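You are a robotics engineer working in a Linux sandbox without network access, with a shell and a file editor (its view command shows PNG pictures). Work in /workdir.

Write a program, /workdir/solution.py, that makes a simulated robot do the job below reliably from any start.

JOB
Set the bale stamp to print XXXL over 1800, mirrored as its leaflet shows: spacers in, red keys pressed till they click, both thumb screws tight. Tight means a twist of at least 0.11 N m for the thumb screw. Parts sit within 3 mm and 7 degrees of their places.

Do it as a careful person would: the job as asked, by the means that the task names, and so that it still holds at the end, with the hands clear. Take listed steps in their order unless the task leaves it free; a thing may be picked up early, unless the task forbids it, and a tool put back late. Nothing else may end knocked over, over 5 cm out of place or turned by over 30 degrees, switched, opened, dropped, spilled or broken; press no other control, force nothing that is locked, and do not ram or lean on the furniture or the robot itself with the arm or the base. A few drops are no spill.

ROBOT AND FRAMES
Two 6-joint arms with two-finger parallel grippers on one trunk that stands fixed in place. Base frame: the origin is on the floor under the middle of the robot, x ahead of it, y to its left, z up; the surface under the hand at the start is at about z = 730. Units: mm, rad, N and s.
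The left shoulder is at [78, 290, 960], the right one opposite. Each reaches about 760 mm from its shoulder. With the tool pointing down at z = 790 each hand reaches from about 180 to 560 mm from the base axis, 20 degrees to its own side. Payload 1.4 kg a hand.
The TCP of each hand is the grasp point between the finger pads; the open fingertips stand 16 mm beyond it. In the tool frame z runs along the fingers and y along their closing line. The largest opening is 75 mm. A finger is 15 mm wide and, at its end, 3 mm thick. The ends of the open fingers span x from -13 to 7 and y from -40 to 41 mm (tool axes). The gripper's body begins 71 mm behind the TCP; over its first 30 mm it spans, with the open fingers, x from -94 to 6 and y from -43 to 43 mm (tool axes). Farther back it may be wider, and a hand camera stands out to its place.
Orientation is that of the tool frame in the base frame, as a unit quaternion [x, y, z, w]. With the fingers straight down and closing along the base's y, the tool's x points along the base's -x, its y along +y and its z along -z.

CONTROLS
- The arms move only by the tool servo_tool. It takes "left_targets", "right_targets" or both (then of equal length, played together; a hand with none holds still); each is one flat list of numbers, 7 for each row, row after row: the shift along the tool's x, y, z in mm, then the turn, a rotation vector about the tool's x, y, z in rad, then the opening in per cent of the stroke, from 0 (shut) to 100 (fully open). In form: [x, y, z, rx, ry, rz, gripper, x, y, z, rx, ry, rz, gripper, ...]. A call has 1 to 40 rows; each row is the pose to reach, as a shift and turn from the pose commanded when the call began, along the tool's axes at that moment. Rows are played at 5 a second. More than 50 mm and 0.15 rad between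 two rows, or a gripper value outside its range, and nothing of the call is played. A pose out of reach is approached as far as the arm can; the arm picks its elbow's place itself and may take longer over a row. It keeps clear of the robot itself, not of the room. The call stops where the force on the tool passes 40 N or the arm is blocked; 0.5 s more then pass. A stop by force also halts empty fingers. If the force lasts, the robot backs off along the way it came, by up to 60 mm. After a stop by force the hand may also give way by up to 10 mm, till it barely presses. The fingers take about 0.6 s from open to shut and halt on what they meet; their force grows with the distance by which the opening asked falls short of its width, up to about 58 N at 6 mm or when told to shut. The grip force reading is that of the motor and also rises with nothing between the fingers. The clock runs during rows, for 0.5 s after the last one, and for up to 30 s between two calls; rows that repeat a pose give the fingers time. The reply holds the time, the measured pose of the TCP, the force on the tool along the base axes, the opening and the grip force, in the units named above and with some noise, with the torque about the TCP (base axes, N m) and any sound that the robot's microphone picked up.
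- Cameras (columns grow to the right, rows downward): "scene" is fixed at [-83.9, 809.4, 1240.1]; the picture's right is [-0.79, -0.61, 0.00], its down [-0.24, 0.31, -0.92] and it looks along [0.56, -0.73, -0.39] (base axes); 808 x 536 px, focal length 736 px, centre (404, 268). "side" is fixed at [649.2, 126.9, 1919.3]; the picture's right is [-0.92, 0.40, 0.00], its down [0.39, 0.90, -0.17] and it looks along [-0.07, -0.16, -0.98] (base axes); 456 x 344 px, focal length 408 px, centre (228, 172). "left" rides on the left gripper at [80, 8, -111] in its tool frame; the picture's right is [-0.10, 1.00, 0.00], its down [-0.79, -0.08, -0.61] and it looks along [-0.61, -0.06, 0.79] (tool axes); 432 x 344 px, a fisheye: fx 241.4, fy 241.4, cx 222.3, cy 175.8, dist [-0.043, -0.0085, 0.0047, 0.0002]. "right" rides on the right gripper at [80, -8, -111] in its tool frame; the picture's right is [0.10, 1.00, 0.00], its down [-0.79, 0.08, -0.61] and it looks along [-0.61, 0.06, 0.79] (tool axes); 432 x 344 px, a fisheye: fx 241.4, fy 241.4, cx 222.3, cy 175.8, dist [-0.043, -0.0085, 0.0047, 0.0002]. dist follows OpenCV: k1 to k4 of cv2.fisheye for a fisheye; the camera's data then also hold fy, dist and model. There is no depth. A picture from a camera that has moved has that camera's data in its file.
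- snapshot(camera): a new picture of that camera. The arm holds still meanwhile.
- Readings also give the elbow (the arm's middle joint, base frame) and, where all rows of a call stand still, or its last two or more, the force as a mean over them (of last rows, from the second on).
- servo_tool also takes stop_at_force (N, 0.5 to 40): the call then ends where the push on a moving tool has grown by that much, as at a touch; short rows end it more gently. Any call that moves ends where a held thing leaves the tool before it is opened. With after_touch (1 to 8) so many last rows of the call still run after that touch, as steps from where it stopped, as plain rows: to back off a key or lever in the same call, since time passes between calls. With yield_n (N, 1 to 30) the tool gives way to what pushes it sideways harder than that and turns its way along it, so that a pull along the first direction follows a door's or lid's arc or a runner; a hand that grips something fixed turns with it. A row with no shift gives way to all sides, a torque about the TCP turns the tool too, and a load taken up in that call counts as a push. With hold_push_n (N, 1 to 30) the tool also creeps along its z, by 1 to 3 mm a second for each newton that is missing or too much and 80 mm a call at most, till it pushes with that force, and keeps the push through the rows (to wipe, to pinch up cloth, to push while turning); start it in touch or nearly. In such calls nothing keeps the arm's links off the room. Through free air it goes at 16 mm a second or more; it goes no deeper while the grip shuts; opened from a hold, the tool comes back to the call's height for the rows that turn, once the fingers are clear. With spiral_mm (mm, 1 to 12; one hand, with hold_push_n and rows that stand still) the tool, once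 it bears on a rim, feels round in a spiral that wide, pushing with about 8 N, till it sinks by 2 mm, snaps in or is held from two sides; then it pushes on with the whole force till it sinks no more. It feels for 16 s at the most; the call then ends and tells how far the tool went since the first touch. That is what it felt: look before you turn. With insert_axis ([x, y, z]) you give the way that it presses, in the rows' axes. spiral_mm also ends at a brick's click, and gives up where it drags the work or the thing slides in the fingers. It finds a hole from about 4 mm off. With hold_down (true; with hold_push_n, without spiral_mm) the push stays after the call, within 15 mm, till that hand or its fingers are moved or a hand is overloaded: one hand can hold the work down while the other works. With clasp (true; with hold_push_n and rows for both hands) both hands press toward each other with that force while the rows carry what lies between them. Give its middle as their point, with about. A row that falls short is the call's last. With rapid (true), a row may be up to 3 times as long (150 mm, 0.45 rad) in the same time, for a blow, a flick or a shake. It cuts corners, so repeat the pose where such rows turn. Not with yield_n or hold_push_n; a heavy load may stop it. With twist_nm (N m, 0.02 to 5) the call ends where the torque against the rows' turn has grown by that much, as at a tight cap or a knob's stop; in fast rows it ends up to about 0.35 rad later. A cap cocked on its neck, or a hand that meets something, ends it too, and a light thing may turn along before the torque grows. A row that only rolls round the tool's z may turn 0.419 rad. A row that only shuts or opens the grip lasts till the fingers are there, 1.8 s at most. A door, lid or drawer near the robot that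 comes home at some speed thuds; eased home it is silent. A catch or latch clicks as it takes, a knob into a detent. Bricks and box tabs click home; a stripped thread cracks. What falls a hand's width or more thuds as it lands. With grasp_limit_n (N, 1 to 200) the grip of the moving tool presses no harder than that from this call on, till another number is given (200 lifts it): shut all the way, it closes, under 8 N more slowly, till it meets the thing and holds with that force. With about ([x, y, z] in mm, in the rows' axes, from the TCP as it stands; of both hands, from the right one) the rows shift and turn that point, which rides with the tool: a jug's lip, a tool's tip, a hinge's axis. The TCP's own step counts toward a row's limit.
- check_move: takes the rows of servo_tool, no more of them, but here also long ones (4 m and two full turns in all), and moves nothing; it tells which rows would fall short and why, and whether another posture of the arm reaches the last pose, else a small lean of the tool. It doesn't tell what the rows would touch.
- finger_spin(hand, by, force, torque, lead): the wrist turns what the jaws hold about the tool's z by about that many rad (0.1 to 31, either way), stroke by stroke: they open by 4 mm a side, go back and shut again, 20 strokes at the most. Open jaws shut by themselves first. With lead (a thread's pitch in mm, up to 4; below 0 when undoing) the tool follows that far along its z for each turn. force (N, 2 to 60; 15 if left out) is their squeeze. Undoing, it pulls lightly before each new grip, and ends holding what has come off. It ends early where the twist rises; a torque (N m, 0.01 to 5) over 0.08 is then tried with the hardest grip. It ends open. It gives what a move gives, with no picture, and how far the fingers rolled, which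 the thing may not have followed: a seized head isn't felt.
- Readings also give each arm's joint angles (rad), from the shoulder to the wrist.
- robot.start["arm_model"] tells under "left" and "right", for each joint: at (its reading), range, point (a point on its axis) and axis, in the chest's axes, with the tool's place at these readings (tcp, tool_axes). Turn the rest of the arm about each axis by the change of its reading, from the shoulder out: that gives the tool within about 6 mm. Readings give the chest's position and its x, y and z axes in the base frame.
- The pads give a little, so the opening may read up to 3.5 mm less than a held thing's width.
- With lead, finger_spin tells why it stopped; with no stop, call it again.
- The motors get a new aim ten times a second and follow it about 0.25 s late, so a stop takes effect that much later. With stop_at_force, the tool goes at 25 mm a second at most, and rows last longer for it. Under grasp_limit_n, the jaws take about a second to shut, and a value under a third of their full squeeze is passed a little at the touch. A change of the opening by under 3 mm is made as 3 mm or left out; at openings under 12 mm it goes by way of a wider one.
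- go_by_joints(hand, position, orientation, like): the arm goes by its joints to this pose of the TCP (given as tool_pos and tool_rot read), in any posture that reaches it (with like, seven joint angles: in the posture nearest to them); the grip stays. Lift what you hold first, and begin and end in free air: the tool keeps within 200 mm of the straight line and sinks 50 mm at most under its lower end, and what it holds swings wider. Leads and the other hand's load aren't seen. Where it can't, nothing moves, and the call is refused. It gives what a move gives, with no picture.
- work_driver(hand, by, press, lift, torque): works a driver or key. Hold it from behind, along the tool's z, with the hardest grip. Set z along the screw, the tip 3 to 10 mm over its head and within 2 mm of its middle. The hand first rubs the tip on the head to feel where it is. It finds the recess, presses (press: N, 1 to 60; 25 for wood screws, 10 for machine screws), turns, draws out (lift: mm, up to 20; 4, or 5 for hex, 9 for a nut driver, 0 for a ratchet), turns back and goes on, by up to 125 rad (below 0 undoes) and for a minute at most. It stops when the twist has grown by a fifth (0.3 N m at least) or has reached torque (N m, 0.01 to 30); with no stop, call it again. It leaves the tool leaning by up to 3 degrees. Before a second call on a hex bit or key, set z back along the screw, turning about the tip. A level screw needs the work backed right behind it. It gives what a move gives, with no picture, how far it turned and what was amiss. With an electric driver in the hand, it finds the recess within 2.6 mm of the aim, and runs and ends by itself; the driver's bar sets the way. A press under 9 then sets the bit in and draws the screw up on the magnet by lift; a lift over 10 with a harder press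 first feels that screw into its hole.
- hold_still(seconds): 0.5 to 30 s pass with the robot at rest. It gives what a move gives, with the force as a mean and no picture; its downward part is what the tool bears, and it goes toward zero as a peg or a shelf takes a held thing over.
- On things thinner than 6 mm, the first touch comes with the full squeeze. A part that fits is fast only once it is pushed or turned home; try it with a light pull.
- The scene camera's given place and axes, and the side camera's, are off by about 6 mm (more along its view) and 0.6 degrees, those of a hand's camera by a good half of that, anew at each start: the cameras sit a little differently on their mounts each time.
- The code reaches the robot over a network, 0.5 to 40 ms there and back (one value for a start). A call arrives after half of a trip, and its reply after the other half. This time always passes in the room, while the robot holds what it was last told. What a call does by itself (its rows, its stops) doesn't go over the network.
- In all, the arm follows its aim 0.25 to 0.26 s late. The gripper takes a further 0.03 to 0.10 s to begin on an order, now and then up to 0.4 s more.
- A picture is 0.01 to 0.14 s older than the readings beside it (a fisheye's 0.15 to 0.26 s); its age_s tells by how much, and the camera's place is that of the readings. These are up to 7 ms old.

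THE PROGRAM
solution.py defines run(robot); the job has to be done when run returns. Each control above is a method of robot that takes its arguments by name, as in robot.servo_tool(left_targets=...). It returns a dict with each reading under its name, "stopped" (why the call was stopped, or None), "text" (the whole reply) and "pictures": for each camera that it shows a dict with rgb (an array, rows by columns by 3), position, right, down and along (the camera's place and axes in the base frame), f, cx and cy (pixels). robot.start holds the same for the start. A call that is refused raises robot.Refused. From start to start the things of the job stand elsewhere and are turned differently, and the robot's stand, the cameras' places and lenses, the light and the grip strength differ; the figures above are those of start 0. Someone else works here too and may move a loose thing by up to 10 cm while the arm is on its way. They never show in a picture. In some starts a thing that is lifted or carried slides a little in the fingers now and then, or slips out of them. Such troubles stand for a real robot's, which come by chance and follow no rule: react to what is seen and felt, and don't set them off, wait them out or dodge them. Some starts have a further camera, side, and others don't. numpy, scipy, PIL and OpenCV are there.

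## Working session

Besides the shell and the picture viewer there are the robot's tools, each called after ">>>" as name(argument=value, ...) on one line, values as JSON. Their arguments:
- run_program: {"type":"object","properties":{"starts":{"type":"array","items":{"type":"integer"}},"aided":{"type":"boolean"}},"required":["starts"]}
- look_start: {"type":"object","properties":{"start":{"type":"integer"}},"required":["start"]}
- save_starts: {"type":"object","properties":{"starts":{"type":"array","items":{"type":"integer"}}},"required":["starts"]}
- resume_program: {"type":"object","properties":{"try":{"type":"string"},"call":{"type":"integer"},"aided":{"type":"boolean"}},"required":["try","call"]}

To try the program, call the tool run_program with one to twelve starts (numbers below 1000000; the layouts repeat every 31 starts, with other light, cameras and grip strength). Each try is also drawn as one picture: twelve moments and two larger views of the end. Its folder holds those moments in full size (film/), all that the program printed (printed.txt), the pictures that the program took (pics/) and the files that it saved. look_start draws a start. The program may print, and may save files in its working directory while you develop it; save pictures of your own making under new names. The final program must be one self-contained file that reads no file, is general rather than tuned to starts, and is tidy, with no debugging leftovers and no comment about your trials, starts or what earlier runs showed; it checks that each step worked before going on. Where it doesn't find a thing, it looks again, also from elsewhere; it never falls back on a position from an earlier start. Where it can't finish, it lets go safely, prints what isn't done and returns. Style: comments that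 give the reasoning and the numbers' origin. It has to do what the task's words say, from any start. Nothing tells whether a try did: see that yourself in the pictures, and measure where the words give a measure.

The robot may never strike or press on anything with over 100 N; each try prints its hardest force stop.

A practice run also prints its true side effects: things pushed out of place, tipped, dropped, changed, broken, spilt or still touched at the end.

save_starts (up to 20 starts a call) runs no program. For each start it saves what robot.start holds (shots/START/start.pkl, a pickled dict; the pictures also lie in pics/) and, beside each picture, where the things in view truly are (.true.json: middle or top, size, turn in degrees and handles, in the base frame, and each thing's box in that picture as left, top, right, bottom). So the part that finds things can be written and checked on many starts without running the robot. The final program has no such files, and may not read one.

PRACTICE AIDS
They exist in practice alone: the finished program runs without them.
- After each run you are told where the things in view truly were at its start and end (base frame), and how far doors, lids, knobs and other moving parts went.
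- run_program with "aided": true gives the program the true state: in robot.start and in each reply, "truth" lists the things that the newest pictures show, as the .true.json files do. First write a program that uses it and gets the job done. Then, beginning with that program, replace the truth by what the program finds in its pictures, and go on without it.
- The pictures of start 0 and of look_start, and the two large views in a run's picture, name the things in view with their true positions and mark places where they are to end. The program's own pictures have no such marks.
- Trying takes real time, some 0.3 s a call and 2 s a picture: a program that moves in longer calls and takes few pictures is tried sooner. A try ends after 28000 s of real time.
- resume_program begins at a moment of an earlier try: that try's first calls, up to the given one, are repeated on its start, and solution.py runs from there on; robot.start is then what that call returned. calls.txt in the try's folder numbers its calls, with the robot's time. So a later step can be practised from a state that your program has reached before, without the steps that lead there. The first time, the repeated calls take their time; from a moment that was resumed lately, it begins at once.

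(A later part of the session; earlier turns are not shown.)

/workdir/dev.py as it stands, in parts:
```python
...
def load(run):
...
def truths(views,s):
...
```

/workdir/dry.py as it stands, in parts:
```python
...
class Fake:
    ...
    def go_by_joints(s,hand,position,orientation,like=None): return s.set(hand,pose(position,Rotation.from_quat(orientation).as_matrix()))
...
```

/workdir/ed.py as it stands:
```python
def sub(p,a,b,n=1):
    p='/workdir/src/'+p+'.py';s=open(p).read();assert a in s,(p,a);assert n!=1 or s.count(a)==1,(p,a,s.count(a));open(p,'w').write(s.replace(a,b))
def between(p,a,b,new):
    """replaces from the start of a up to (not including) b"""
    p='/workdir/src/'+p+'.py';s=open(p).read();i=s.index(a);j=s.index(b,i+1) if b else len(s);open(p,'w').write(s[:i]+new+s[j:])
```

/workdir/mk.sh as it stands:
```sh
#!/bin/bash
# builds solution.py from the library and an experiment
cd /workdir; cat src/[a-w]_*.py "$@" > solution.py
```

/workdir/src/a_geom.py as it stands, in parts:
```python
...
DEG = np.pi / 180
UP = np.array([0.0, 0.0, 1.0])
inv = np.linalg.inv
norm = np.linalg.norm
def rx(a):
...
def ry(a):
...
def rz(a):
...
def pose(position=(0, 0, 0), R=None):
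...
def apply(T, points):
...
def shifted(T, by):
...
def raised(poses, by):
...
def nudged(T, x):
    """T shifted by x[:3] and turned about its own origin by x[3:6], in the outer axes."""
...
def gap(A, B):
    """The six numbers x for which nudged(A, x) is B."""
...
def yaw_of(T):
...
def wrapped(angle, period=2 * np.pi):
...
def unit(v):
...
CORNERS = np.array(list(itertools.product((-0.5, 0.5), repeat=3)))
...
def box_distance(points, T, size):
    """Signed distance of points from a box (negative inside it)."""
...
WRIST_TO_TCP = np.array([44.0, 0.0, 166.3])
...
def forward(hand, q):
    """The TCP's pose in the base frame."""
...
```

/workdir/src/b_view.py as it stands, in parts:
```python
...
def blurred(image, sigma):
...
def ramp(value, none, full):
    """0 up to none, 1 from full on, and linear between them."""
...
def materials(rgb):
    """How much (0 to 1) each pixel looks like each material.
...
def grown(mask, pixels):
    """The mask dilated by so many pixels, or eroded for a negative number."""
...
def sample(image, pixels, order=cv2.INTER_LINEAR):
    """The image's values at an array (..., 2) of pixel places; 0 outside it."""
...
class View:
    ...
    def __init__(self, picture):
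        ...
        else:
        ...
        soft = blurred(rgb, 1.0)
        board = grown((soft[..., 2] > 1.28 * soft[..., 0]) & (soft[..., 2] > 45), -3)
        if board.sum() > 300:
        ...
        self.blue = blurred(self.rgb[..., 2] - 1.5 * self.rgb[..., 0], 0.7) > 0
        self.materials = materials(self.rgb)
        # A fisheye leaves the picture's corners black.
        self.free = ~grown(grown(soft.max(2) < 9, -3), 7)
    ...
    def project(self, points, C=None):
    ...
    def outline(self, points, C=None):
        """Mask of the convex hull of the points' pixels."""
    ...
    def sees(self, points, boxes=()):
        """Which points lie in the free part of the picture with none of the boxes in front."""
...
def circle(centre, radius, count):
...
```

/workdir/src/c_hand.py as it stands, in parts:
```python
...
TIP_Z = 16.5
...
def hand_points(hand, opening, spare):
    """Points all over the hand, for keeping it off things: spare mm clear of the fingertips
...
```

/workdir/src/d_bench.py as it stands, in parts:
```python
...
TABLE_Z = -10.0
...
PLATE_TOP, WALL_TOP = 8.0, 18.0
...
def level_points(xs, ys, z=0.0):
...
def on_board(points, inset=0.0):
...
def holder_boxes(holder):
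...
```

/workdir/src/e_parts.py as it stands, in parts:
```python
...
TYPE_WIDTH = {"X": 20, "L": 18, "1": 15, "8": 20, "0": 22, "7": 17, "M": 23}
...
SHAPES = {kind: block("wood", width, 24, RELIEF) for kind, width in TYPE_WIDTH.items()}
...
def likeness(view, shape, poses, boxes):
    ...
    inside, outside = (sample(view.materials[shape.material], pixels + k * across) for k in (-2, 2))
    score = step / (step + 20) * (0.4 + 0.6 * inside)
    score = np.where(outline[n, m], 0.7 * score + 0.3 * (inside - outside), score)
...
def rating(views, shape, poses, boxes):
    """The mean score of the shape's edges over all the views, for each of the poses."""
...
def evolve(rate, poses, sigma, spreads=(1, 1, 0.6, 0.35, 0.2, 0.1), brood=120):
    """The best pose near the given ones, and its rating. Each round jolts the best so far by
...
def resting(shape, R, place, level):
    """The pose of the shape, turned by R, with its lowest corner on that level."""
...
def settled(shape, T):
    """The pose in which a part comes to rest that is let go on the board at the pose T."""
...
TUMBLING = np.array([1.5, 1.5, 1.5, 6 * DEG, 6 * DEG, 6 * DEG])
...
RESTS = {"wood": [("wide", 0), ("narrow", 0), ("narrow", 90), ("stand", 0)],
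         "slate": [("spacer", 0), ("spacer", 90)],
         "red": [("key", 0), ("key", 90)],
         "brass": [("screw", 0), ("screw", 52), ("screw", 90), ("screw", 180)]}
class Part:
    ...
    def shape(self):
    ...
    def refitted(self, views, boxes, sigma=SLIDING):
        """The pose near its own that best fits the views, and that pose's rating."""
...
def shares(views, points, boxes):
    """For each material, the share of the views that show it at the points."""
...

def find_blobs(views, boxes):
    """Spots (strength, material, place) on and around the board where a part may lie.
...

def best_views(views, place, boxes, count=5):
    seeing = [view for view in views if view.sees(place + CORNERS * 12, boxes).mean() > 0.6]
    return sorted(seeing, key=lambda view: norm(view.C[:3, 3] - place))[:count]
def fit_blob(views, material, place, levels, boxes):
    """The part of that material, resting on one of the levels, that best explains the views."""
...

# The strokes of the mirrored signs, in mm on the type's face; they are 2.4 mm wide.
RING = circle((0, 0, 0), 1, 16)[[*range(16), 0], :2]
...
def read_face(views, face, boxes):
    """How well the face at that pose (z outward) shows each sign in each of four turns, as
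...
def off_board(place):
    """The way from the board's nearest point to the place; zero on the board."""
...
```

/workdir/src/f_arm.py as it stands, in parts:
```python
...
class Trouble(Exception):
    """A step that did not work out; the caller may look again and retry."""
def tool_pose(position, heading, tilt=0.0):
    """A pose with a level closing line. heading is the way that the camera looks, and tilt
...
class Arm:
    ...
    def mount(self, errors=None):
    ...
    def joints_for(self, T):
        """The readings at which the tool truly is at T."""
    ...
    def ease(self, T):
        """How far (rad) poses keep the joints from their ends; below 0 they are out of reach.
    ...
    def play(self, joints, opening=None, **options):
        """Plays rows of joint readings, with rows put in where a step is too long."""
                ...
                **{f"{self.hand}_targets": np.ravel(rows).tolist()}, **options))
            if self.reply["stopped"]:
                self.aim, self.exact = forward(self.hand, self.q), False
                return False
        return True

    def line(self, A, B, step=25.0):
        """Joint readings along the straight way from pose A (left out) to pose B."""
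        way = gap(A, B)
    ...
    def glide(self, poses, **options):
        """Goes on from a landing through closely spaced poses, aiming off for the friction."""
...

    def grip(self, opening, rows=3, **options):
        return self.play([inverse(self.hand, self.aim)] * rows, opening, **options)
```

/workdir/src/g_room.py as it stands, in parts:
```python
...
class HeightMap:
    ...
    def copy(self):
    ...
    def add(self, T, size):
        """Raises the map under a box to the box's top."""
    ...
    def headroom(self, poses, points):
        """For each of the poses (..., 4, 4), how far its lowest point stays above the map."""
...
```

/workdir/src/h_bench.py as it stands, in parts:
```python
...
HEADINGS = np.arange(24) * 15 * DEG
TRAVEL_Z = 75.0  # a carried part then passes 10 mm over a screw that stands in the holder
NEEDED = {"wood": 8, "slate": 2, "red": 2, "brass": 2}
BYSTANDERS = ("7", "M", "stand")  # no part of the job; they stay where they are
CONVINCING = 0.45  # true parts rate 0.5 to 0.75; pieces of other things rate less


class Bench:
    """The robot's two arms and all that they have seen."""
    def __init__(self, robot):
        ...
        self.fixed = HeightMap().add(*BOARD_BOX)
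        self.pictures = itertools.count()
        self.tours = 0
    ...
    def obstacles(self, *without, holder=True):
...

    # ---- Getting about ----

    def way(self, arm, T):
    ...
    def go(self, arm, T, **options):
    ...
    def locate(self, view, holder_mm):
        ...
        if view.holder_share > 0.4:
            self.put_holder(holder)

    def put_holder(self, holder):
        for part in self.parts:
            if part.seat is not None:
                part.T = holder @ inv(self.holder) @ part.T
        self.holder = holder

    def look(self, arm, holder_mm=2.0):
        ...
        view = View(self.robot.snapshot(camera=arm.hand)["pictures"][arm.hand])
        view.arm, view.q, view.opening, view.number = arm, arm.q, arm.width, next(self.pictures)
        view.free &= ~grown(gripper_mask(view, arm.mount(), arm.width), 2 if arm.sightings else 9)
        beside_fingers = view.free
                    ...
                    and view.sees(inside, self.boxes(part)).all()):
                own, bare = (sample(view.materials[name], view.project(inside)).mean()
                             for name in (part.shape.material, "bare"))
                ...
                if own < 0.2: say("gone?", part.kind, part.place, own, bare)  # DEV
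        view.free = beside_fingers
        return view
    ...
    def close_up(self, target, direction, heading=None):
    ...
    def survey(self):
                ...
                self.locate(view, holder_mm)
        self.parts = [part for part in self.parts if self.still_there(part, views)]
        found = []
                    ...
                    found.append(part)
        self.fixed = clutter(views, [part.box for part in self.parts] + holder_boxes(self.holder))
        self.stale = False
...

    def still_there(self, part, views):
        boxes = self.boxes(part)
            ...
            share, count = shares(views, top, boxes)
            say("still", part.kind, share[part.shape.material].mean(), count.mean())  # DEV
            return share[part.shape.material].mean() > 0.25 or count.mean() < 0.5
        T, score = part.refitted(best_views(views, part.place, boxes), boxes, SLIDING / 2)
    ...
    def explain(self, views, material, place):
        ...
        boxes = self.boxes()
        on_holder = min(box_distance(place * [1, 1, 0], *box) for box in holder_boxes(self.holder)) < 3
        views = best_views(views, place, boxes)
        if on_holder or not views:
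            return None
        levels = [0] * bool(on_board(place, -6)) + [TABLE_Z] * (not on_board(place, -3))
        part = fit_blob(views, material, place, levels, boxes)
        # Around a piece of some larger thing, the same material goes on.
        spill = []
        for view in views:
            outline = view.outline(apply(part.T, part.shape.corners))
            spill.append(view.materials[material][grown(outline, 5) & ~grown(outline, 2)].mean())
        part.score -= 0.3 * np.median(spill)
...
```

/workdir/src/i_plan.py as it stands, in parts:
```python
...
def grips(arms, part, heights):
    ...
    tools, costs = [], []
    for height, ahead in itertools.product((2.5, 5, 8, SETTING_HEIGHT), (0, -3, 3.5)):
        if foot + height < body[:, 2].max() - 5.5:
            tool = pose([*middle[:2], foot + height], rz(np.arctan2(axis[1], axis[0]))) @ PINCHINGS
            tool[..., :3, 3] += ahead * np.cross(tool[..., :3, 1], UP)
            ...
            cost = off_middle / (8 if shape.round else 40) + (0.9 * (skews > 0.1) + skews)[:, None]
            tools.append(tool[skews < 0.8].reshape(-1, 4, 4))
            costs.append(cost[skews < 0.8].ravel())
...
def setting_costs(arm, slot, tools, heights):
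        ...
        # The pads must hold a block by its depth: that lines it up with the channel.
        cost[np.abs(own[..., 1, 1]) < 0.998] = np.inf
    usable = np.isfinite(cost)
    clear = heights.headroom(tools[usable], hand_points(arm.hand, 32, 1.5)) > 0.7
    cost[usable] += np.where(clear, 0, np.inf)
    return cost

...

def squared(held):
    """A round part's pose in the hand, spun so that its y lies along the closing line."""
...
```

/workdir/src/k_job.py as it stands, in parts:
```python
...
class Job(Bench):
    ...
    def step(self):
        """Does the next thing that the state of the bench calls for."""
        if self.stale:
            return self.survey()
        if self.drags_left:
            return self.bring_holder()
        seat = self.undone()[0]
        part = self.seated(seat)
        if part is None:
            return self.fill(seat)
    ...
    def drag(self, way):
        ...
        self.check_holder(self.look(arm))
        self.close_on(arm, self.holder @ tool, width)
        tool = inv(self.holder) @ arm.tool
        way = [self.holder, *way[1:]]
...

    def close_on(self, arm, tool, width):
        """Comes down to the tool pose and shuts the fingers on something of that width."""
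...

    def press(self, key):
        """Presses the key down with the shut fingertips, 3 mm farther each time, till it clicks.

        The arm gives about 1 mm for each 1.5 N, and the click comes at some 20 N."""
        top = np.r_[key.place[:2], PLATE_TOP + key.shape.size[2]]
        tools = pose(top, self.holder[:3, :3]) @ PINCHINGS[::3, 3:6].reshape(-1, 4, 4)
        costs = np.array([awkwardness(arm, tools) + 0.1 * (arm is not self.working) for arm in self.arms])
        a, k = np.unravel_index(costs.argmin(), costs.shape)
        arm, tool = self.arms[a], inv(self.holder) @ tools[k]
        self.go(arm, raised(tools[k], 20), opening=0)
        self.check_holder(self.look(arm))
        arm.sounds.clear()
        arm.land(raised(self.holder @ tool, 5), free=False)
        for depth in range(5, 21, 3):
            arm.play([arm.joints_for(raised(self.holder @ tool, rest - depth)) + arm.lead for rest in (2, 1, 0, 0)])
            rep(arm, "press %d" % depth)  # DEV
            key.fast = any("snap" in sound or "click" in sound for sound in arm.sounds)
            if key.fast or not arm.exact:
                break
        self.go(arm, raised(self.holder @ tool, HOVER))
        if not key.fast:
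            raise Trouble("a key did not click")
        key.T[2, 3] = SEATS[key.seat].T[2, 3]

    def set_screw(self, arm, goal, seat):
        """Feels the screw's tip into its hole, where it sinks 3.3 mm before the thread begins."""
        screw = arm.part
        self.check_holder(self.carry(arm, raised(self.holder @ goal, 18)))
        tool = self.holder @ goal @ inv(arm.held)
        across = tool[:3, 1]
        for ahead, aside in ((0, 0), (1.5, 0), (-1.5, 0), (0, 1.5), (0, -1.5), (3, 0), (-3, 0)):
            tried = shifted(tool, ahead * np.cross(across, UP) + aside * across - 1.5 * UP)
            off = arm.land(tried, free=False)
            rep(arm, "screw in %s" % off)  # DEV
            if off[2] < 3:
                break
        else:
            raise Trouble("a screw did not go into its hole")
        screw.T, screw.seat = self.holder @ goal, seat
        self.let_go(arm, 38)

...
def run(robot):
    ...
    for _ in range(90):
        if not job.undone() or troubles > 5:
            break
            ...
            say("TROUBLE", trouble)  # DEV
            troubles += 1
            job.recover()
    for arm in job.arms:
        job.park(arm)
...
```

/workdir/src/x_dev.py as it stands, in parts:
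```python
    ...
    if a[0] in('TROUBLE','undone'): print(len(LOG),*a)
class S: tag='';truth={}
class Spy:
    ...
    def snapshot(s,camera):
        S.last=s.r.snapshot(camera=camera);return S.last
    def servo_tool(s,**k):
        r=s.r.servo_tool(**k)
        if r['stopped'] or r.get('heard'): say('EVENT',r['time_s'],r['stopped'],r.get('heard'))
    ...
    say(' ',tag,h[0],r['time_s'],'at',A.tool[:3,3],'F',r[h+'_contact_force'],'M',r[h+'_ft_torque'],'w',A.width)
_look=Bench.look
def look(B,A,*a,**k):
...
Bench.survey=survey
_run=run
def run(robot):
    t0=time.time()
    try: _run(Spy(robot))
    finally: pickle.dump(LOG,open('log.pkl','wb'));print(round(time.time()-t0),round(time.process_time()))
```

View /workdir/v/a.png

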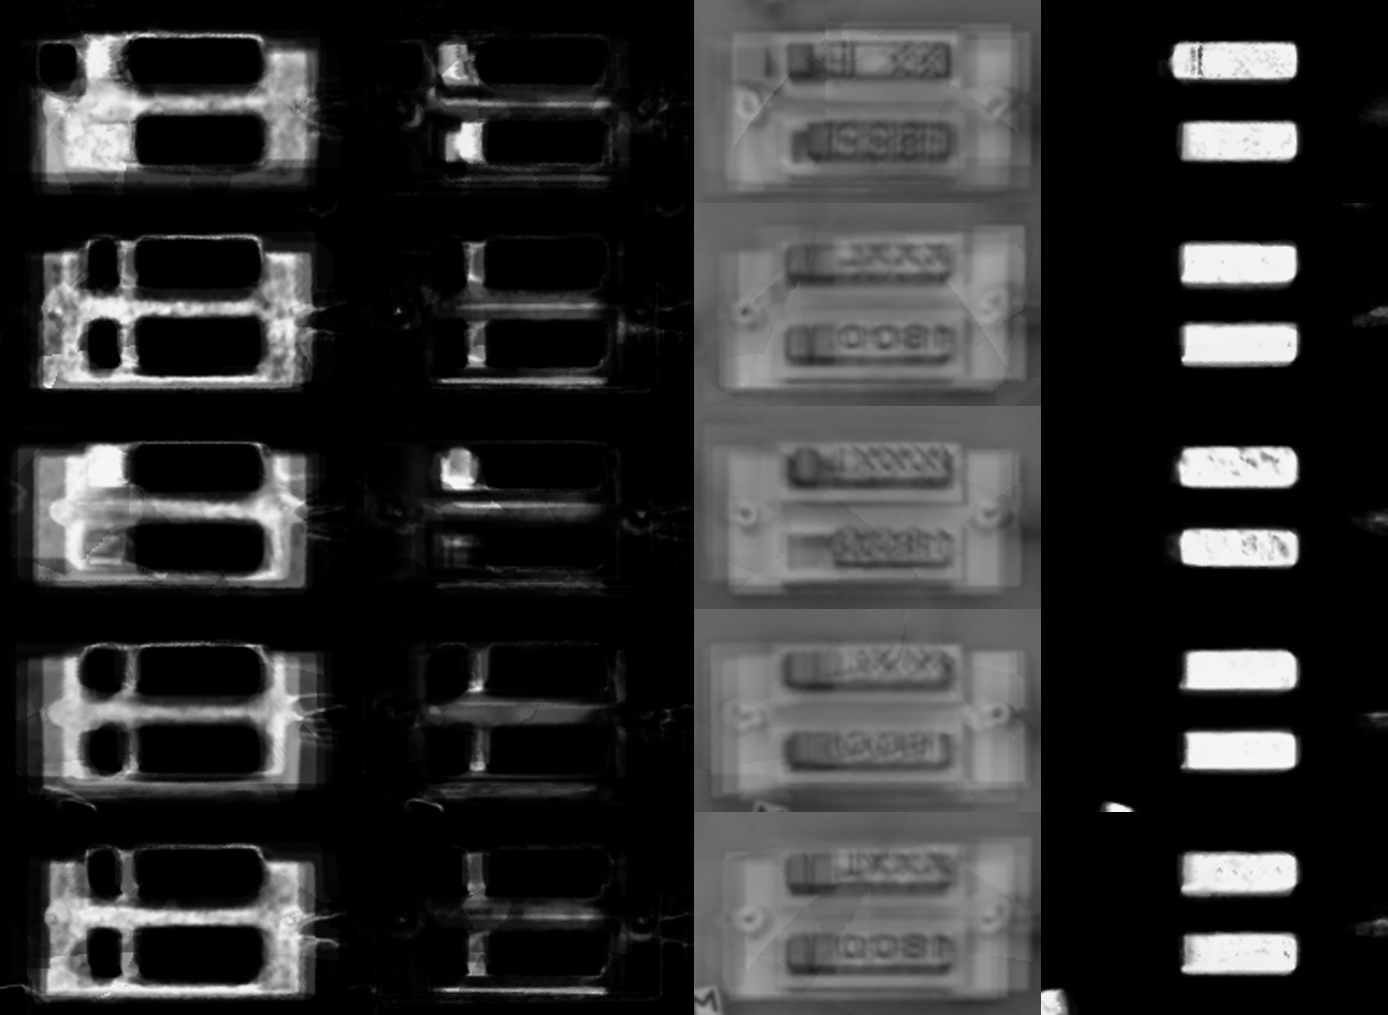

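```bash
cd /workdir && python - <<'E'
from ed import *
# --- glare
sub('b_view','''        board = grown((soft[..., 2] > 1.28''','''        self.glare = ramp(soft[..., :2].min(2), 225, 250)  # burnt out, as brass facing the light
        board = grown((soft[..., 2] > 1.28''')
sub('b_view','''        self.materials = materials(self.rgb)
''','''        self.materials = materials(self.rgb)
''')
sub('e_parts','''    score = step / (step + 20) *''','''    if shape.material == "brass":
        inside = np.maximum(inside, 0.8 * sample(view.glare, pixels - 2 * across))
    score = step / (step + 20) *''')
between('h_bench','                own, bare = (sample','        view.free = beside','''                own, bare, glare = (sample(image, view.project(inside)).mean() for image in (
                    view.materials[part.shape.material], view.materials["bare"], view.glare))
                self.stale |= own < 0.2 and bare - glare > 0.6
                if own < 0.2 and bare - glare > 0.6: say("gone?", part.kind, part.place, own, bare)  # DEV
''')
sub('h_bench','''            self.put_holder(holder)

    def put_holder''','''            self.put_holder(holder)
        if holder is not None:
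            # The holder's metal has the hue of slate; against it, only darkness tells.
            metal = np.any([view.outline(apply(T, CORNERS * size)) for T, size in holder_boxes(self.holder)], 0)
            view.materials["slate"] = np.minimum(view.materials["slate"],
                                                 1 - grown(metal, 2) * ramp(view.grey, 100, 135))

    def put_holder''')
# --- arm
sub('f_arm','''            if self.reply["stopped"]:
                self.aim, self.exact = forward(self.hand, self.q), False
                return False
        return True
''','''            if self.reply["stopped"]:
                self.aim, self.exact, aims = forward(self.hand, self.q), False, []
        if self.part and (self.width < 8 or "left the tool" in str(self.reply["stopped"])):
            self.part = None
            raise Trouble("a part slipped out of the fingers")
        return not self.reply["stopped"]
''')
sub('f_arm','''    def grip(self,''','''    def relax(self):
        """Aims the joints at where they are, or the hand would spring on as the fingers open."""
        self.play([self.q] * 2)

    def grip(self,''')
# --- planning
sub('i_plan','''        cost[np.abs(own[..., 1, 1]) < 0.998] = np.inf
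''','''        cost[np.abs(own[..., 1, 1]) < 0.998] = np.inf
        # Pressed down, the soft wrist buckles and the fingertips stray away from under it.
        # That had better be toward the rest of the row.
        cost += 0.7 * np.maximum(-own[..., 0, :3] @ unit(WRIST_TO_TCP), 0)
''')
sub('i_plan','''        if foot + height < body[:, 2].max() - 5.5:
''','''        bite = body[:, 2].max() - foot - height
        if bite > 2.4:
''')
sub('i_plan','''            tools.append(tool[skews''','''            cost += 2 * ramp(bite, 6, 4)
            tools.append(tool[skews''')
sub('i_plan','(2.5, 5, 8, SETTING_HEIGHT), (0','(2.5, 5, 8, SETTING_HEIGHT, 15, 19), (0')
# --- job
between('k_job','    def close_on','    def press','''    def close_on(self, arm, tool):
        """Comes down to the tool pose and shuts the fingers. Returns the width that they hold."""
        if self.stale:
            raise Trouble("a part has been moved")
        if arm.land(tool, 28, free=False)[2] > 4.5 or not arm.exact:
            raise Trouble("the fingers came down on something")
        arm.grip(0, 5)
        rep(arm, "shut")  # DEV
        return arm.width + PAD_GIVE

    def let_go(self, arm, opening):
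        """Opens the fingers and rises to where the camera sees what they have left."""
        arm.relax()
        arm.part = None
        arm.grip(opening, 4)
        self.go(arm, raised(arm.tool, HOVER))

    def transfer(self, transfer, part, seat):
        arm = transfer.grip.arm
        say("transfer", part.kind, part.place, part.T[:3, 2], arm.hand, "%.2f" % transfer.cost, transfer.final, "tilt %.0f" % (-np.arcsin(transfer.grip.tool[2, 0]) / DEG), transfer.goal[:3, 3], transfer.goal[:3, 2])  # DEV
        goal = inv(self.holder) @ transfer.goal
        if not self.take(part, transfer.grip):
            self.unload(arm)
        elif not transfer.final:
            self.put_down(arm, transfer.goal)
        elif part.kind == "screw":
            self.set_screw(arm, goal, seat)
        else:
            self.set_block(arm, goal, seat)

    def take(self, part, grip):
        """Looks at the part from just above the grip, and grips it where it then is. Returns
        whether it is held as planned."""
        arm, planned = grip.arm, inv(grip.tool) @ part.T
        self.go(arm, raised(grip.tool, HOVER), opening=grip.opening)
        T, score = part.refitted([self.look(arm)], self.boxes(part))
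        say("refit", gap(part.T, T), "%.2f" % score)  # DEV
        if score < GLIMPSED:
            raise Trouble(f"the {part.kind} is not where it was")
        part.T = pose(T[:3, 3], part.T[:3, :3]) if part.shape.round and abs(T[2, 2]) > 0.95 else T
        width = self.close_on(arm, part.T @ inv(planned))
        held = between_pads(part, inv(arm.tool) @ part.T, width)
        if held is None:
            raise Trouble(f"the fingers did not close on the {part.kind} as it was seen")
        arm.part, arm.held = part, held
        return norm(gap(planned, held)[3:]) < 8 * DEG

    def carry(self, arm, T):
        """Takes the held part to the pose T in free air. Returns a view, by which it also finds
        how the part has slid between the pads; that shows only across the line of sight."""
        self.go(arm, T @ inv(arm.held))
        view = self.look(arm)
        across = unit(np.cross(arm.held[:3, 3] - arm.mount()[:3, 3], [0, 1, 0]))
        slides = np.arange(-7, 7.1, 0.25)
        poses = np.array([shifted(arm.held, slide * across) for slide in slides])
        scores = rating([view], arm.part.shape, arm.tool @ poses, []) - 0.012 * np.abs(slides)
        say("in hand [%.2f %.2f %.2f]" % (slides[scores.argmax()], scores[28], scores.max()))  # DEV
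        arm.held = poses[scores.argmax()]
        return view

    def put_down(self, arm, goal):
        part = arm.part
        self.carry(arm, raised(goal, 30))
        arm.land(raised(goal, 0.7) @ inv(arm.held), 25, free=False)
        rep(arm, "down")  # DEV
        part.T = settled(part.shape, arm.tool @ arm.held)
        self.let_go(arm, arm.width + 14)
        view = self.look(arm)
        T, part.score = part.refitted([view], self.boxes(part))
        say("put", gap(part.T, T), "%.2f" % part.score)  # DEV
        part.T = T
        if part.score < GLIMPSED:
            raise Trouble(f"the {part.kind} did not come to rest as it was put down")
        self.study(part, [view])

    def unload(self, arm):
        """Puts the held part down on a free spot nearby, as level as the hand can tilt it."""
        spots, costs = parking_costs([arm], self.obstacles(), HeightMap())
        slants = np.arccos(np.abs((PINCHINGS[0] @ arm.held)[:, 2, :3]).max(1).clip(0, 1))
        cost = costs[0] + norm(spots - arm.tool[:3, 3], axis=1)[:, None, None] / 1000 + 3 * slants
        s, h, t = np.unravel_index(cost.argmin(), cost.shape)
        self.put_down(arm, resting(arm.part.shape, (PINCHINGS[h, t] @ arm.held)[:3, :3], spots[s], 0))

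    def set_block(self, arm, goal, seat):
        """Lowers the block short of its neighbour and slides it up to that, which also presses
        any gap in the row shut. A key has no such room in the channel, so it slides up while
        it is still over the wall."""
        part, depth = arm.part, WALL_TOP - PLATE_TOP
        back, level = (-12, depth + 4) if part.kind == "key" else (-7, 2)

        def at(x, z):
            return self.holder @ shifted(goal, [x, 0, z]) @ inv(arm.held)

        def off():
            return gap(goal, inv(self.holder) @ arm.tool @ arm.held)[:3]

        arm.sounds.clear()
        for _ in range(3):
            self.check_holder(self.carry(arm, at(back, 29) @ arm.held))
            arm.land(at(back, level), 27 - level, free=False)
            rep(arm, "in %s" % off())  # DEV
            if off()[2] > level + 4.5:
                continue
            # Sideways the hand gives 3 mm a newton, so it is aimed beyond its place until the
            # readings, which lead it by the gears' play, are 1.5 mm past it.
            beyond = 3
            arm.glide([at(x, level) for x in np.linspace(back, beyond, 6)[1:]])
            while off()[0] < 1.5 and beyond < 12:
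                beyond += 3
                arm.glide([at(beyond - 1.5, level), at(beyond, level)])
            rep(arm, "slid %s %d" % (off(), beyond))  # DEV
            arm.glide([at(beyond, z) for z in np.arange(level - 2, -0.1, -2)])
            rep(arm, "down %s" % off())  # DEV
            if off()[2] < depth - 3.5:
                break
        else:
            raise Trouble(f"the {part.kind} did not go into its channel")
        part.T, part.seat, part.fast = self.holder @ goal, seat, "snap" in arm.sounds
        self.let_go(arm, 32)
        views = [self.check_holder(self.look(arm))]
        if not self.stands(part, views) and not self.stands(part, self.close_up(part.place, UP)):
            self.forget(part)
            raise Trouble(f"the {part.kind} does not stand in its channel")

    def stands(self, part, views):
        """Whether the views show a block upright in its seat, or up to 8 mm short of it."""
        boxes = self.boxes(part)
        if part.kind in TYPE_WIDTH:
            faces = [self.slot(part.seat).T @ pose([x, 0, 12]) for x in (0, -5)]
            best = max(read_face(views, face, boxes)[0][part.kind, 0] for face in faces)
            say("stands", part.kind, "%.2f" % best)  # DEV
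            return best > 0.6
        upright, toppled = (rating(views, part.shape, np.array([
            resting(part.shape, self.holder[:3, :3] @ ry(pitch), part.place + x * self.holder[:3, 0], PLATE_TOP + z)
            for x in np.arange(-8 - 6 * pitch, 3, 0.5) for z in (0, 2, 4)]), boxes).max() for pitch in (0, np.pi / 2))
        say("stands", part.kind, "%.2f %.2f" % (upright, toppled))  # DEV
        return upright > max(toppled - 0.05, 0.25)

''')
between('k_job','    def press','def run','''    def press(self, key):
        """Presses the key down with the shut fingertips, 3 mm farther each time, till it clicks.

        The arm gives about 1 mm for each 1.3 N, and the click comes at 20 to 30 N. Tilted by
        15 degrees, the hand has its wrist right over the fingertips and does not buckle."""
        top = np.r_[key.place[:2], PLATE_TOP + key.shape.size[2]]
        tools = np.array([tool_pose(top, heading, tilt * DEG) for tilt in (15, 25, 5) for heading in HEADINGS])
        tools = tools @ pose([-5, 0, -TIP_Z])
        costs = np.array([awkwardness(arm, tools) + 0.1 * (arm is not self.working) for arm in self.arms])
        costs[:, len(HEADINGS):] += 0.3
        a, k = np.unravel_index(costs.argmin(), costs.shape)
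        arm, tool = self.arms[a], inv(self.holder) @ tools[k]
        self.go(arm, raised(tools[k], 20), opening=0)
        self.check_holder(self.look(arm))
        arm.sounds.clear()
        arm.land(raised(self.holder @ tool, 5), free=False)
        for depth in range(5, 40, 3):
            arm.play([arm.joints_for(raised(self.holder @ tool, rest - depth)) + arm.lead for rest in (2, 1, 0, 0)])
            key.fast = "snap" in arm.sounds
            if key.fast or not arm.exact or arm.reply[f"{arm.hand}_contact_force"][2] > 34:
                break
        rep(arm, "press %d" % depth)  # DEV
        self.go(arm, raised(self.holder @ tool, HOVER))
        if not key.fast:
            raise Trouble("a key did not click")

    def set_screw(self, arm, goal, seat):
        """Dabs the screw's tip on the boss until it sinks into the hole, by 3.3 mm to where the
        thread begins. The head hides the tip, which is in doubt mostly along the pads."""
        screw = arm.part
        for dabs in ([(0, 0), (0, 0), (1.5, 0), (-1.5, 0), (0, 1.5), (0, -1.5)],
                     [(0, 0), (3, 0), (-3, 0), (1.5, 1.5), (-1.5, -1.5), (1.5, -1.5), (-1.5, 1.5), (0, 3), (0, -3)]):
            self.check_holder(self.carry(arm, raised(self.holder @ goal, 18)))
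            tool = self.holder @ goal @ inv(arm.held)
            for ahead, aside in dabs:
                tried = shifted(tool, ahead * np.cross(tool[:3, 1], UP) + aside * tool[:3, 1] - 1.5 * UP)
                arm.land(raised(tried, 7), free=False); peek(self, arm)  # DEV
                off = arm.land(tried, free=False)
                rep(arm, "screw in %s" % off); peek(self, arm)  # DEV
                if off[2] < 3:
                    screw.T, screw.seat = self.holder @ goal, seat
                    self.let_go(arm, 38)
                    score = screw.refitted([self.look(arm)], self.boxes(screw), TUMBLING / 3)[1]
                    say("screw stands %.2f" % score)  # DEV
                    if score < GLIMPSED:
                        self.forget(screw)
                        raise Trouble("a screw did not stay in its hole")
                    return
        raise Trouble("a screw did not go into its hole")

    def tighten(self, screw):
        """Turns the screw in, stroke by stroke, until two strokes in a row show it tight."""
        def at(heading):
            return tool_pose(screw.place + HEAD_GRIP * UP, heading)

        tools, heights = np.array([at(heading) for heading in HEADINGS]), self.obstacles(screw)
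        runs = [longest_run((arm.ease(tools) > 0.03) & (arm.ease(raised(tools, 30)) > 0)
                            & (heights.headroom(raised(tools, -6), hand_points(arm.hand, 38, 2)) > 0))
                for arm in self.arms]
        (first, count), arm = max(zip(runs, self.arms), key=lambda pair: pair[0][1])
        sweep = min((count - 1) // 2 * 2, 12) * HEADINGS[1]
        start = (first + (count - 1) / 2) * HEADINGS[1] + sweep / 2
        say("tighten", arm.hand, start / DEG, sweep / DEG)  # DEV
        if sweep <= 0:
            raise Trouble("a screw is out of reach")
        self.go(arm, raised(at(start), 16), opening=38)
        turned, stops = 0.0, 0
        while turned < 9 * 2 * np.pi:
            self.check_holder(self.look(arm))
            arm.land(at(start), free=False)
            arm.grip(0, 4)
            if not 21 < arm.width < 25.5:
                raise Trouble("the fingers did not close on the screw's head")
            near_home = screw.place[2] < SCREW_HOME + 1.2
            angles = np.linspace(0, sweep, int(sweep / (0.06 if near_home else 0.13)) + 2)[1:]
            free = arm.glide([raised(at(start - a), -a / (2 * np.pi)) for a in angles], twist_nm=0.25)
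            stroke = sweep / 2 + wrapped(start - sweep / 2 - yaw_of(arm.tool) - np.pi)
            rep(arm, "stroke %.0f %s" % (stroke / DEG, (1e3 * (arm.q - arm.goal)).round()))  # DEV
            turned += stroke
            stops = 0 if free else 1 + stops * (stroke < 40 * DEG)
            screw.T[2, 3] = max(screw.place[2] - stroke / (2 * np.pi), SCREW_HOME)
            if stops > 1:
                say("tight after %.2f" % (turned / 2 / np.pi))  # DEV
                screw.fast = True
                self.let_go(arm, 38)
                self.check_holder(self.look(arm, 5))
                return
            arm.relax()
            arm.grip(38, 3)
            if free:
                back = [arm.joints_for(raised(at(start - a), 22)) for a in np.linspace(sweep, 0, int(sweep / 0.13) + 2)]
                arm.land(raised(at(start), 14), 8, way=back)
            else:
                self.go(arm, raised(at(start), 16))
        raise Trouble("a screw did not get tight")

    def recover(self):
        """After a trouble: frees the hand, putting down what it holds."""
        arm = self.working
        if arm and arm.part:
            self.unload(arm)
        elif arm and arm.opening == 0 and arm.width > 3:
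            self.let_go(arm, arm.width + 10)


''')
sub('k_job','''        if self.stale:
            return self.survey()
''','''        if self.stale:
            self.recover()
            return self.survey()
        for part in self.loose():
            if self.on_holder(part.place) and self.put_aside(part, holder_boxes(self.holder)):
                return None
''')
sub('k_job','''            troubles += 1
            job.recover()
''','''            troubles += 1
            job.stale = True
''')
sub('k_job','troubles > 5','troubles > 4')
sub('k_job','''        self.close_on(arm, self.holder @ tool, width)
''','''        if abs(self.close_on(arm, self.holder @ tool) - width) > 3:
            raise Trouble("the fingers did not close on the holder")
''')
sub('h_bench','''rate less
''','''rate less
GLIMPSED = 0.38  # the same for a single view, in which the fingers may hide some edges
''')
sub('i_plan','''def squared(held):''','''def between_pads(part, held, width):
    """The part's pose in the hand once the pads have centred it and squared it up, from its
    pose before and the width that they hold; None if the part cannot be that wide."""
    held, size = pose(held[:3, 3] * [1, 0, 1], held[:3, :3]), part.shape.size
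    if part.kind == "spacer" and abs(held[1, 0]) < 0.5 and abs(size[np.abs(held[1, :3]).argmax()] - width) > 0.55:
        held = held @ pose(R=rx(np.pi / 2))  # its height and its depth, 1 mm apart, were mixed up
    leeway = 2.5 if part.kind in ("wide", "narrow") else 1.5
    faces = [k for k in range(3) if abs(held[1, k]) > 0.55 and abs(size[k] - width) < leeway]
    if faces and not part.shape.round:
        normal = max((held[:3, k] * np.sign(held[1, k]) for k in faces), key=lambda normal: normal[1])
        axis = np.cross(normal, [0, 1, 0])
        return nudged(held, np.r_[0, 0, 0, unit(axis) * np.arcsin(norm(axis))])
    return held if abs(np.ptp(apply(held, part.shape.corners[:24])[:, 1]) - width) < 3 else None


def squared(held):''')
# --- survey
between('h_bench','        self.parts = [part for part in self.parts if self.still_there','        self.fixed = clutter','''        for part in [part for part in self.parts if not self.still_there(part, views)]:
            self.forget(part)
        found = self.find_parts(views)
''')
sub('h_bench','''    def still_there(''','''    def forget(self, lost):
        """Drops a part from the list. The blocks after it in its row will have to come out."""
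        self.parts.remove(lost)
        for part in self.parts:
            x, y, _ = (part.place - lost.place) @ self.holder[:3, :3]
            if lost.seat is not None and not part.shape.round and x < 0 and abs(y) < 5:
                part.seat, part.fast = None, False

    def missing(self, material):
        return STOCK[material] - sum(part.shape.material == material for part in self.parts)

    def on_holder(self, place):
        return min(box_distance(place * [1, 1, 0], *box) for box in holder_boxes(self.holder)) < 5

    def find_parts(self, views):
        """Adds the parts that the views show besides the known ones, and returns them.

        Clear blobs on the board come first, and the search ends when the stock is complete:
        things beyond the board's margin may look much like a part."""
        found = []
        for _, material, place in find_blobs(views, self.boxes(), self.holder):
            if self.missing(material) > 0 and all(box_distance(place, *part.box) > 2 for part in self.parts):
                part = self.explain(views, material, place)
                if part and all(box_distance(part.place, *other.box) > 4 for other in self.parts):
                    self.parts.append(part)
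                    found.append(part)
        return found

    def still_there(''')
between('h_bench','        on_holder = min(','        # Around a piece','''        views = best_views(views, place, boxes)
        if not views:
            return None
        around = place + np.vstack([circle((0, 0, 0), radius, 12) for radius in (3, 7, 14)])
        ground = self.bare_heights().at(around)
        levels = {*np.round(ground[:24]), *[PLATE_TOP] * bool(self.on_holder(place))}
        part = fit_blob(views, material, place, levels, boxes)
        if np.ptp(ground) > 1 or self.on_holder(place):
            part = max(part, fit_leaning(views, material, place, boxes), key=lambda part: part.score)
''')
sub('h_bench','''    # ---- Getting about ----
''','''    def bare_heights(self):
        return functools.reduce(lambda heights, box: heights.add(*box), self.boxes(), HeightMap())

    # ---- Getting about ----
''')
sub('h_bench','NEEDED = {"wood": 8,','STOCK = {"wood": 12,')
sub('h_bench','''            say("still", part.kind, share[part.shape.material].mean(), count.mean())  # DEV
''','''            if share[part.shape.material].mean() < 0.6: say("still", part.kind, share[part.shape.material].mean(), count.mean())  # DEV
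''')
between('e_parts','def find_blobs','def best_views','''def find_blobs(views, boxes, holder):
    """Spots (strength, material, place) where a part may lie: on and around the board, and
    at two heights over the holder.

    A point inside a part shows its material from every side; a point beside it does not.
    """
    ground = level_points(np.arange(-440, 441, 2.5), np.arange(-270, 291, 2.5), 13)
    ground[~on_board(ground), 2] += TABLE_Z
    blobs = []
    for points in [ground] + [apply(holder, level_points(np.arange(-120, 190, 2.5), np.arange(-70, 71, 2.5), z))
                              for z in (WALL_TOP + 3, WALL_TOP + 21)]:
        share, count = shares(views, points, boxes)
        for material in RESTS:
            solid = share[material] ** 3
            spot = blurred(solid, 2.2) - 0.9 * blurred(solid, 7)
            peaks = (spot >= cv2.dilate(spot, np.ones((9, 9)))) & (spot > (0.2 if material == "slate" else 0.15))
            blobs += [(strength * min(seen, 3) / 3 - norm(off_board(place)) / 200, material, place)
                      for strength, seen, place in zip(spot[peaks], count[peaks], points[peaks])]
    return sorted(blobs, key=lambda blob: -blob[0])


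''')
sub('e_parts','view.sees(place + CORNERS * 12, boxes).mean() > 0.6]','view.sees(place + (CORNERS + UP / 2) * [12, 12, 6], boxes).mean() > 0.6]')
sub('e_parts','''# The strokes of the mirrored''','''def fit_leaning(views, material, place, boxes):
    """Like fit_blob, for a part that may lean on something in any pose. With twice as many
    unknowns it fits anything a little better, hence the handicap."""
    rng, fits = np.random.default_rng(0), []
    seeds = np.array([pose(place + rng.normal(size=3) * [2, 2, 4], R)
                      for R in Rotation.from_quat(rng.normal(size=(1500, 4))).as_matrix()])
    for kind in dict(RESTS[material]).keys() - {"stand"}:
        T, score = evolve(lambda poses: rating(views, SHAPES[kind], poses, boxes), seeds, TUMBLING,
                          (1.5, 1.5, 1, 1, 0.7, 0.5, 0.3, 0.2), 200)
        fits.append(Part(kind, T, score - 0.04))
    return max(fits, key=lambda part: part.score)


# The strokes of the mirrored''')
# --- dev: states for resuming
sub('x_dev','_look=Bench.look','''def peek(B,A):
    r=B.robot.snapshot(camera=A.hand)
    if not r.get('truth'): return
    s=[t for t in r['truth'] if t['name']=='thumb screw'];W=pose(np.round(B.board[:3,3]/5)*5,rz(np.round(yaw_of(B.board)/(45*DEG))*45*DEG))
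    if s: say('    peek',(A.tool@A.held)[:3,3],[(t['centre'],t['tilt']) for t in s if t['centre'][2]>762])
_look=Bench.look''')
sub('x_dev','''_run=run
''','''import copy,os
_step=Job.step;STATES=[]
def step(B):
    for A in B.arms: A.reply={k:v for k,v in A.reply.items() if k!='pictures'}
    STATES.append((S.calls,copy.deepcopy(B.__dict__,{id(B.robot):None,id(B.fixed):B.fixed})));say('step at call',S.calls);return _step(B)
Job.step=step
def plain(o):
    if isinstance(o,(Arm,Part,HeightMap)): return ('@',type(o).__name__,plain(o.__dict__))
    if isinstance(o,dict): return {k:plain(v) for k,v in o.items()}
    if isinstance(o,list): return [plain(v) for v in o]
    return o
def revive(o,robot):
    if isinstance(o,tuple) and len(o)==3 and isinstance(o[0],str) and o[0]=='@':
        x=object.__new__(globals()[o[1]]);x.__dict__=revive(o[2],robot);return x
    if isinstance(o,dict): return {k:robot if k=='robot' else revive(v,robot) for k,v in o.items()}
    if isinstance(o,list): return [revive(v,robot) for v in o]
    return o
def resume(run,call):
    def init(B,robot):
        B.__dict__=revive(dict(pickle.load(open(f'/workdir/runs/{run}/states.pkl','rb')))[call],robot);S.calls=call
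    Job.__init__=init
_run=run
''')
sub('x_dev',"finally: pickle.dump(","finally: pickle.dump([(c,plain(d)) for c,d in STATES],open('states.pkl','wb'));pickle.dump(")
sub('x_dev',"class S: tag='';truth={}","class S: calls=0")
sub('x_dev',"        S.last=s.r.snapshot","        S.calls+=1;S.last=s.r.snapshot")
sub('x_dev',"        r=s.r.servo_tool(**k)","        S.calls+=1;r=s.r.servo_tool(**k)")
sub('x_dev',"    def servo_tool(s","    def go_by_joints(s,**k):\n        S.calls+=1;return s.r.go_by_joints(**k)\n    def servo_tool(s")
sub('x_dev',"{id(B.robot):None,","{id(B.robot):0,")
sub('h_bench','self.pictures = itertools.count()','self.pictures = 0')
sub('h_bench','''        view.arm, view.q, view.opening, view.number = arm, arm.q, arm.width, next(self.pictures)
''','''        view.arm, view.q, view.opening, view.number = arm, arm.q, arm.width, self.pictures
        self.pictures += 1
''')
E
./mk.sh src/x_dev.py; python lint.py
cat > resurvey.py <<'E'
from dev import *
# resurvey.py run first : repeats find_parts on a logged tour, from the seated parts on
def say(*a): pass
def metal(v,H):
    m=np.any([v.outline(apply(T,CORNERS*z)) for T,z in holder_boxes(H)],0);v.materials['slate']=np.minimum(v.materials['slate'],1-grown(m,2)*ramp(v.grey,100,135))
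def bench(l,keep=lambda k,T,seat:seat is not None):
    B=object.__new__(Job);B.holder=l['H'];B.arms=[];B.slab=lambda:l['slab'];B.parts=[];B.fixed=HeightMap()
    for k,T,seat in l['parts']:
        if keep(k,T,seat): p=Part(k,T,1);p.seat=seat;B.parts.append(p)
    return B
if __name__=='__main__':
    import dev;dev.say=say
    run,a=sys.argv[1],int(sys.argv[2]);drop=eval(sys.argv[3]) if len(sys.argv)>3 else []
    V=[v for v in load(run)[a:a+14] if v.l['tag']=='tour'][:12];B=bench(V[-1].l,lambda k,T,s:s is not None and s not in drop)
    for v in V: metal(v,B.holder)
    t=time.time();F=B.find_parts(V);tr=truths(V,int(run.split('start')[1]))
    for p in F:
        m=min(tr,key=lambda t:norm(t['p']-p.place));d=norm(m['p']-p.place)
        if p.kind!='stand' and(d>2.5 or m['tilt']>3 or B.on_holder(p.place) or np.abs(p.T[2,:3]).max()<.99): print(p.kind,p.place.round(),'%.2f'%p.score,'slant %.0f'%np.degrees(np.arccos(min(1,np.abs(p.T[2,:3]).max()))),'|',m['kind'],'%.1f'%d,m['tilt'])
    print(len(F),{m:B.missing(m) for m in STOCK},round(time.time()-t),'s')
E
python resurvey.py 016_start12 101 '[2,3,8,10]'; python resurvey.py 016_start30 87; python resurvey.py 016_start0 77 '[8]'
```

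```text
unused SH
unused on_level
unused os
unused resume
key [-59.  70.  15.] 0.67 slant 0 | key 0.6 90
wide [28. 63. 19.] 0.57 slant 0 | X 1.8 90
wide [ 5. 65. 19.] 0.59 slant 0 | L 1.1 0
spacer [-24.  68.  18.] 0.47 slant 0 | spacer 0.5 0
11 {'wood': 0, 'slate': 0, 'red': 0, 'brass': 0} 10 s
5 {'wood': 0, 'slate': 0, 'red': 0, 'brass': 0} 4 s
spacer [211. -48.  10.] 0.62 slant 0 | spacer 0.9 90
spacer [38.  2. 18.] 0.49 slant 0 | spacer 1.1 0
10 {'wood': 0, 'slate': 0, 'red': 0, 'brass': 0} 7 s
```

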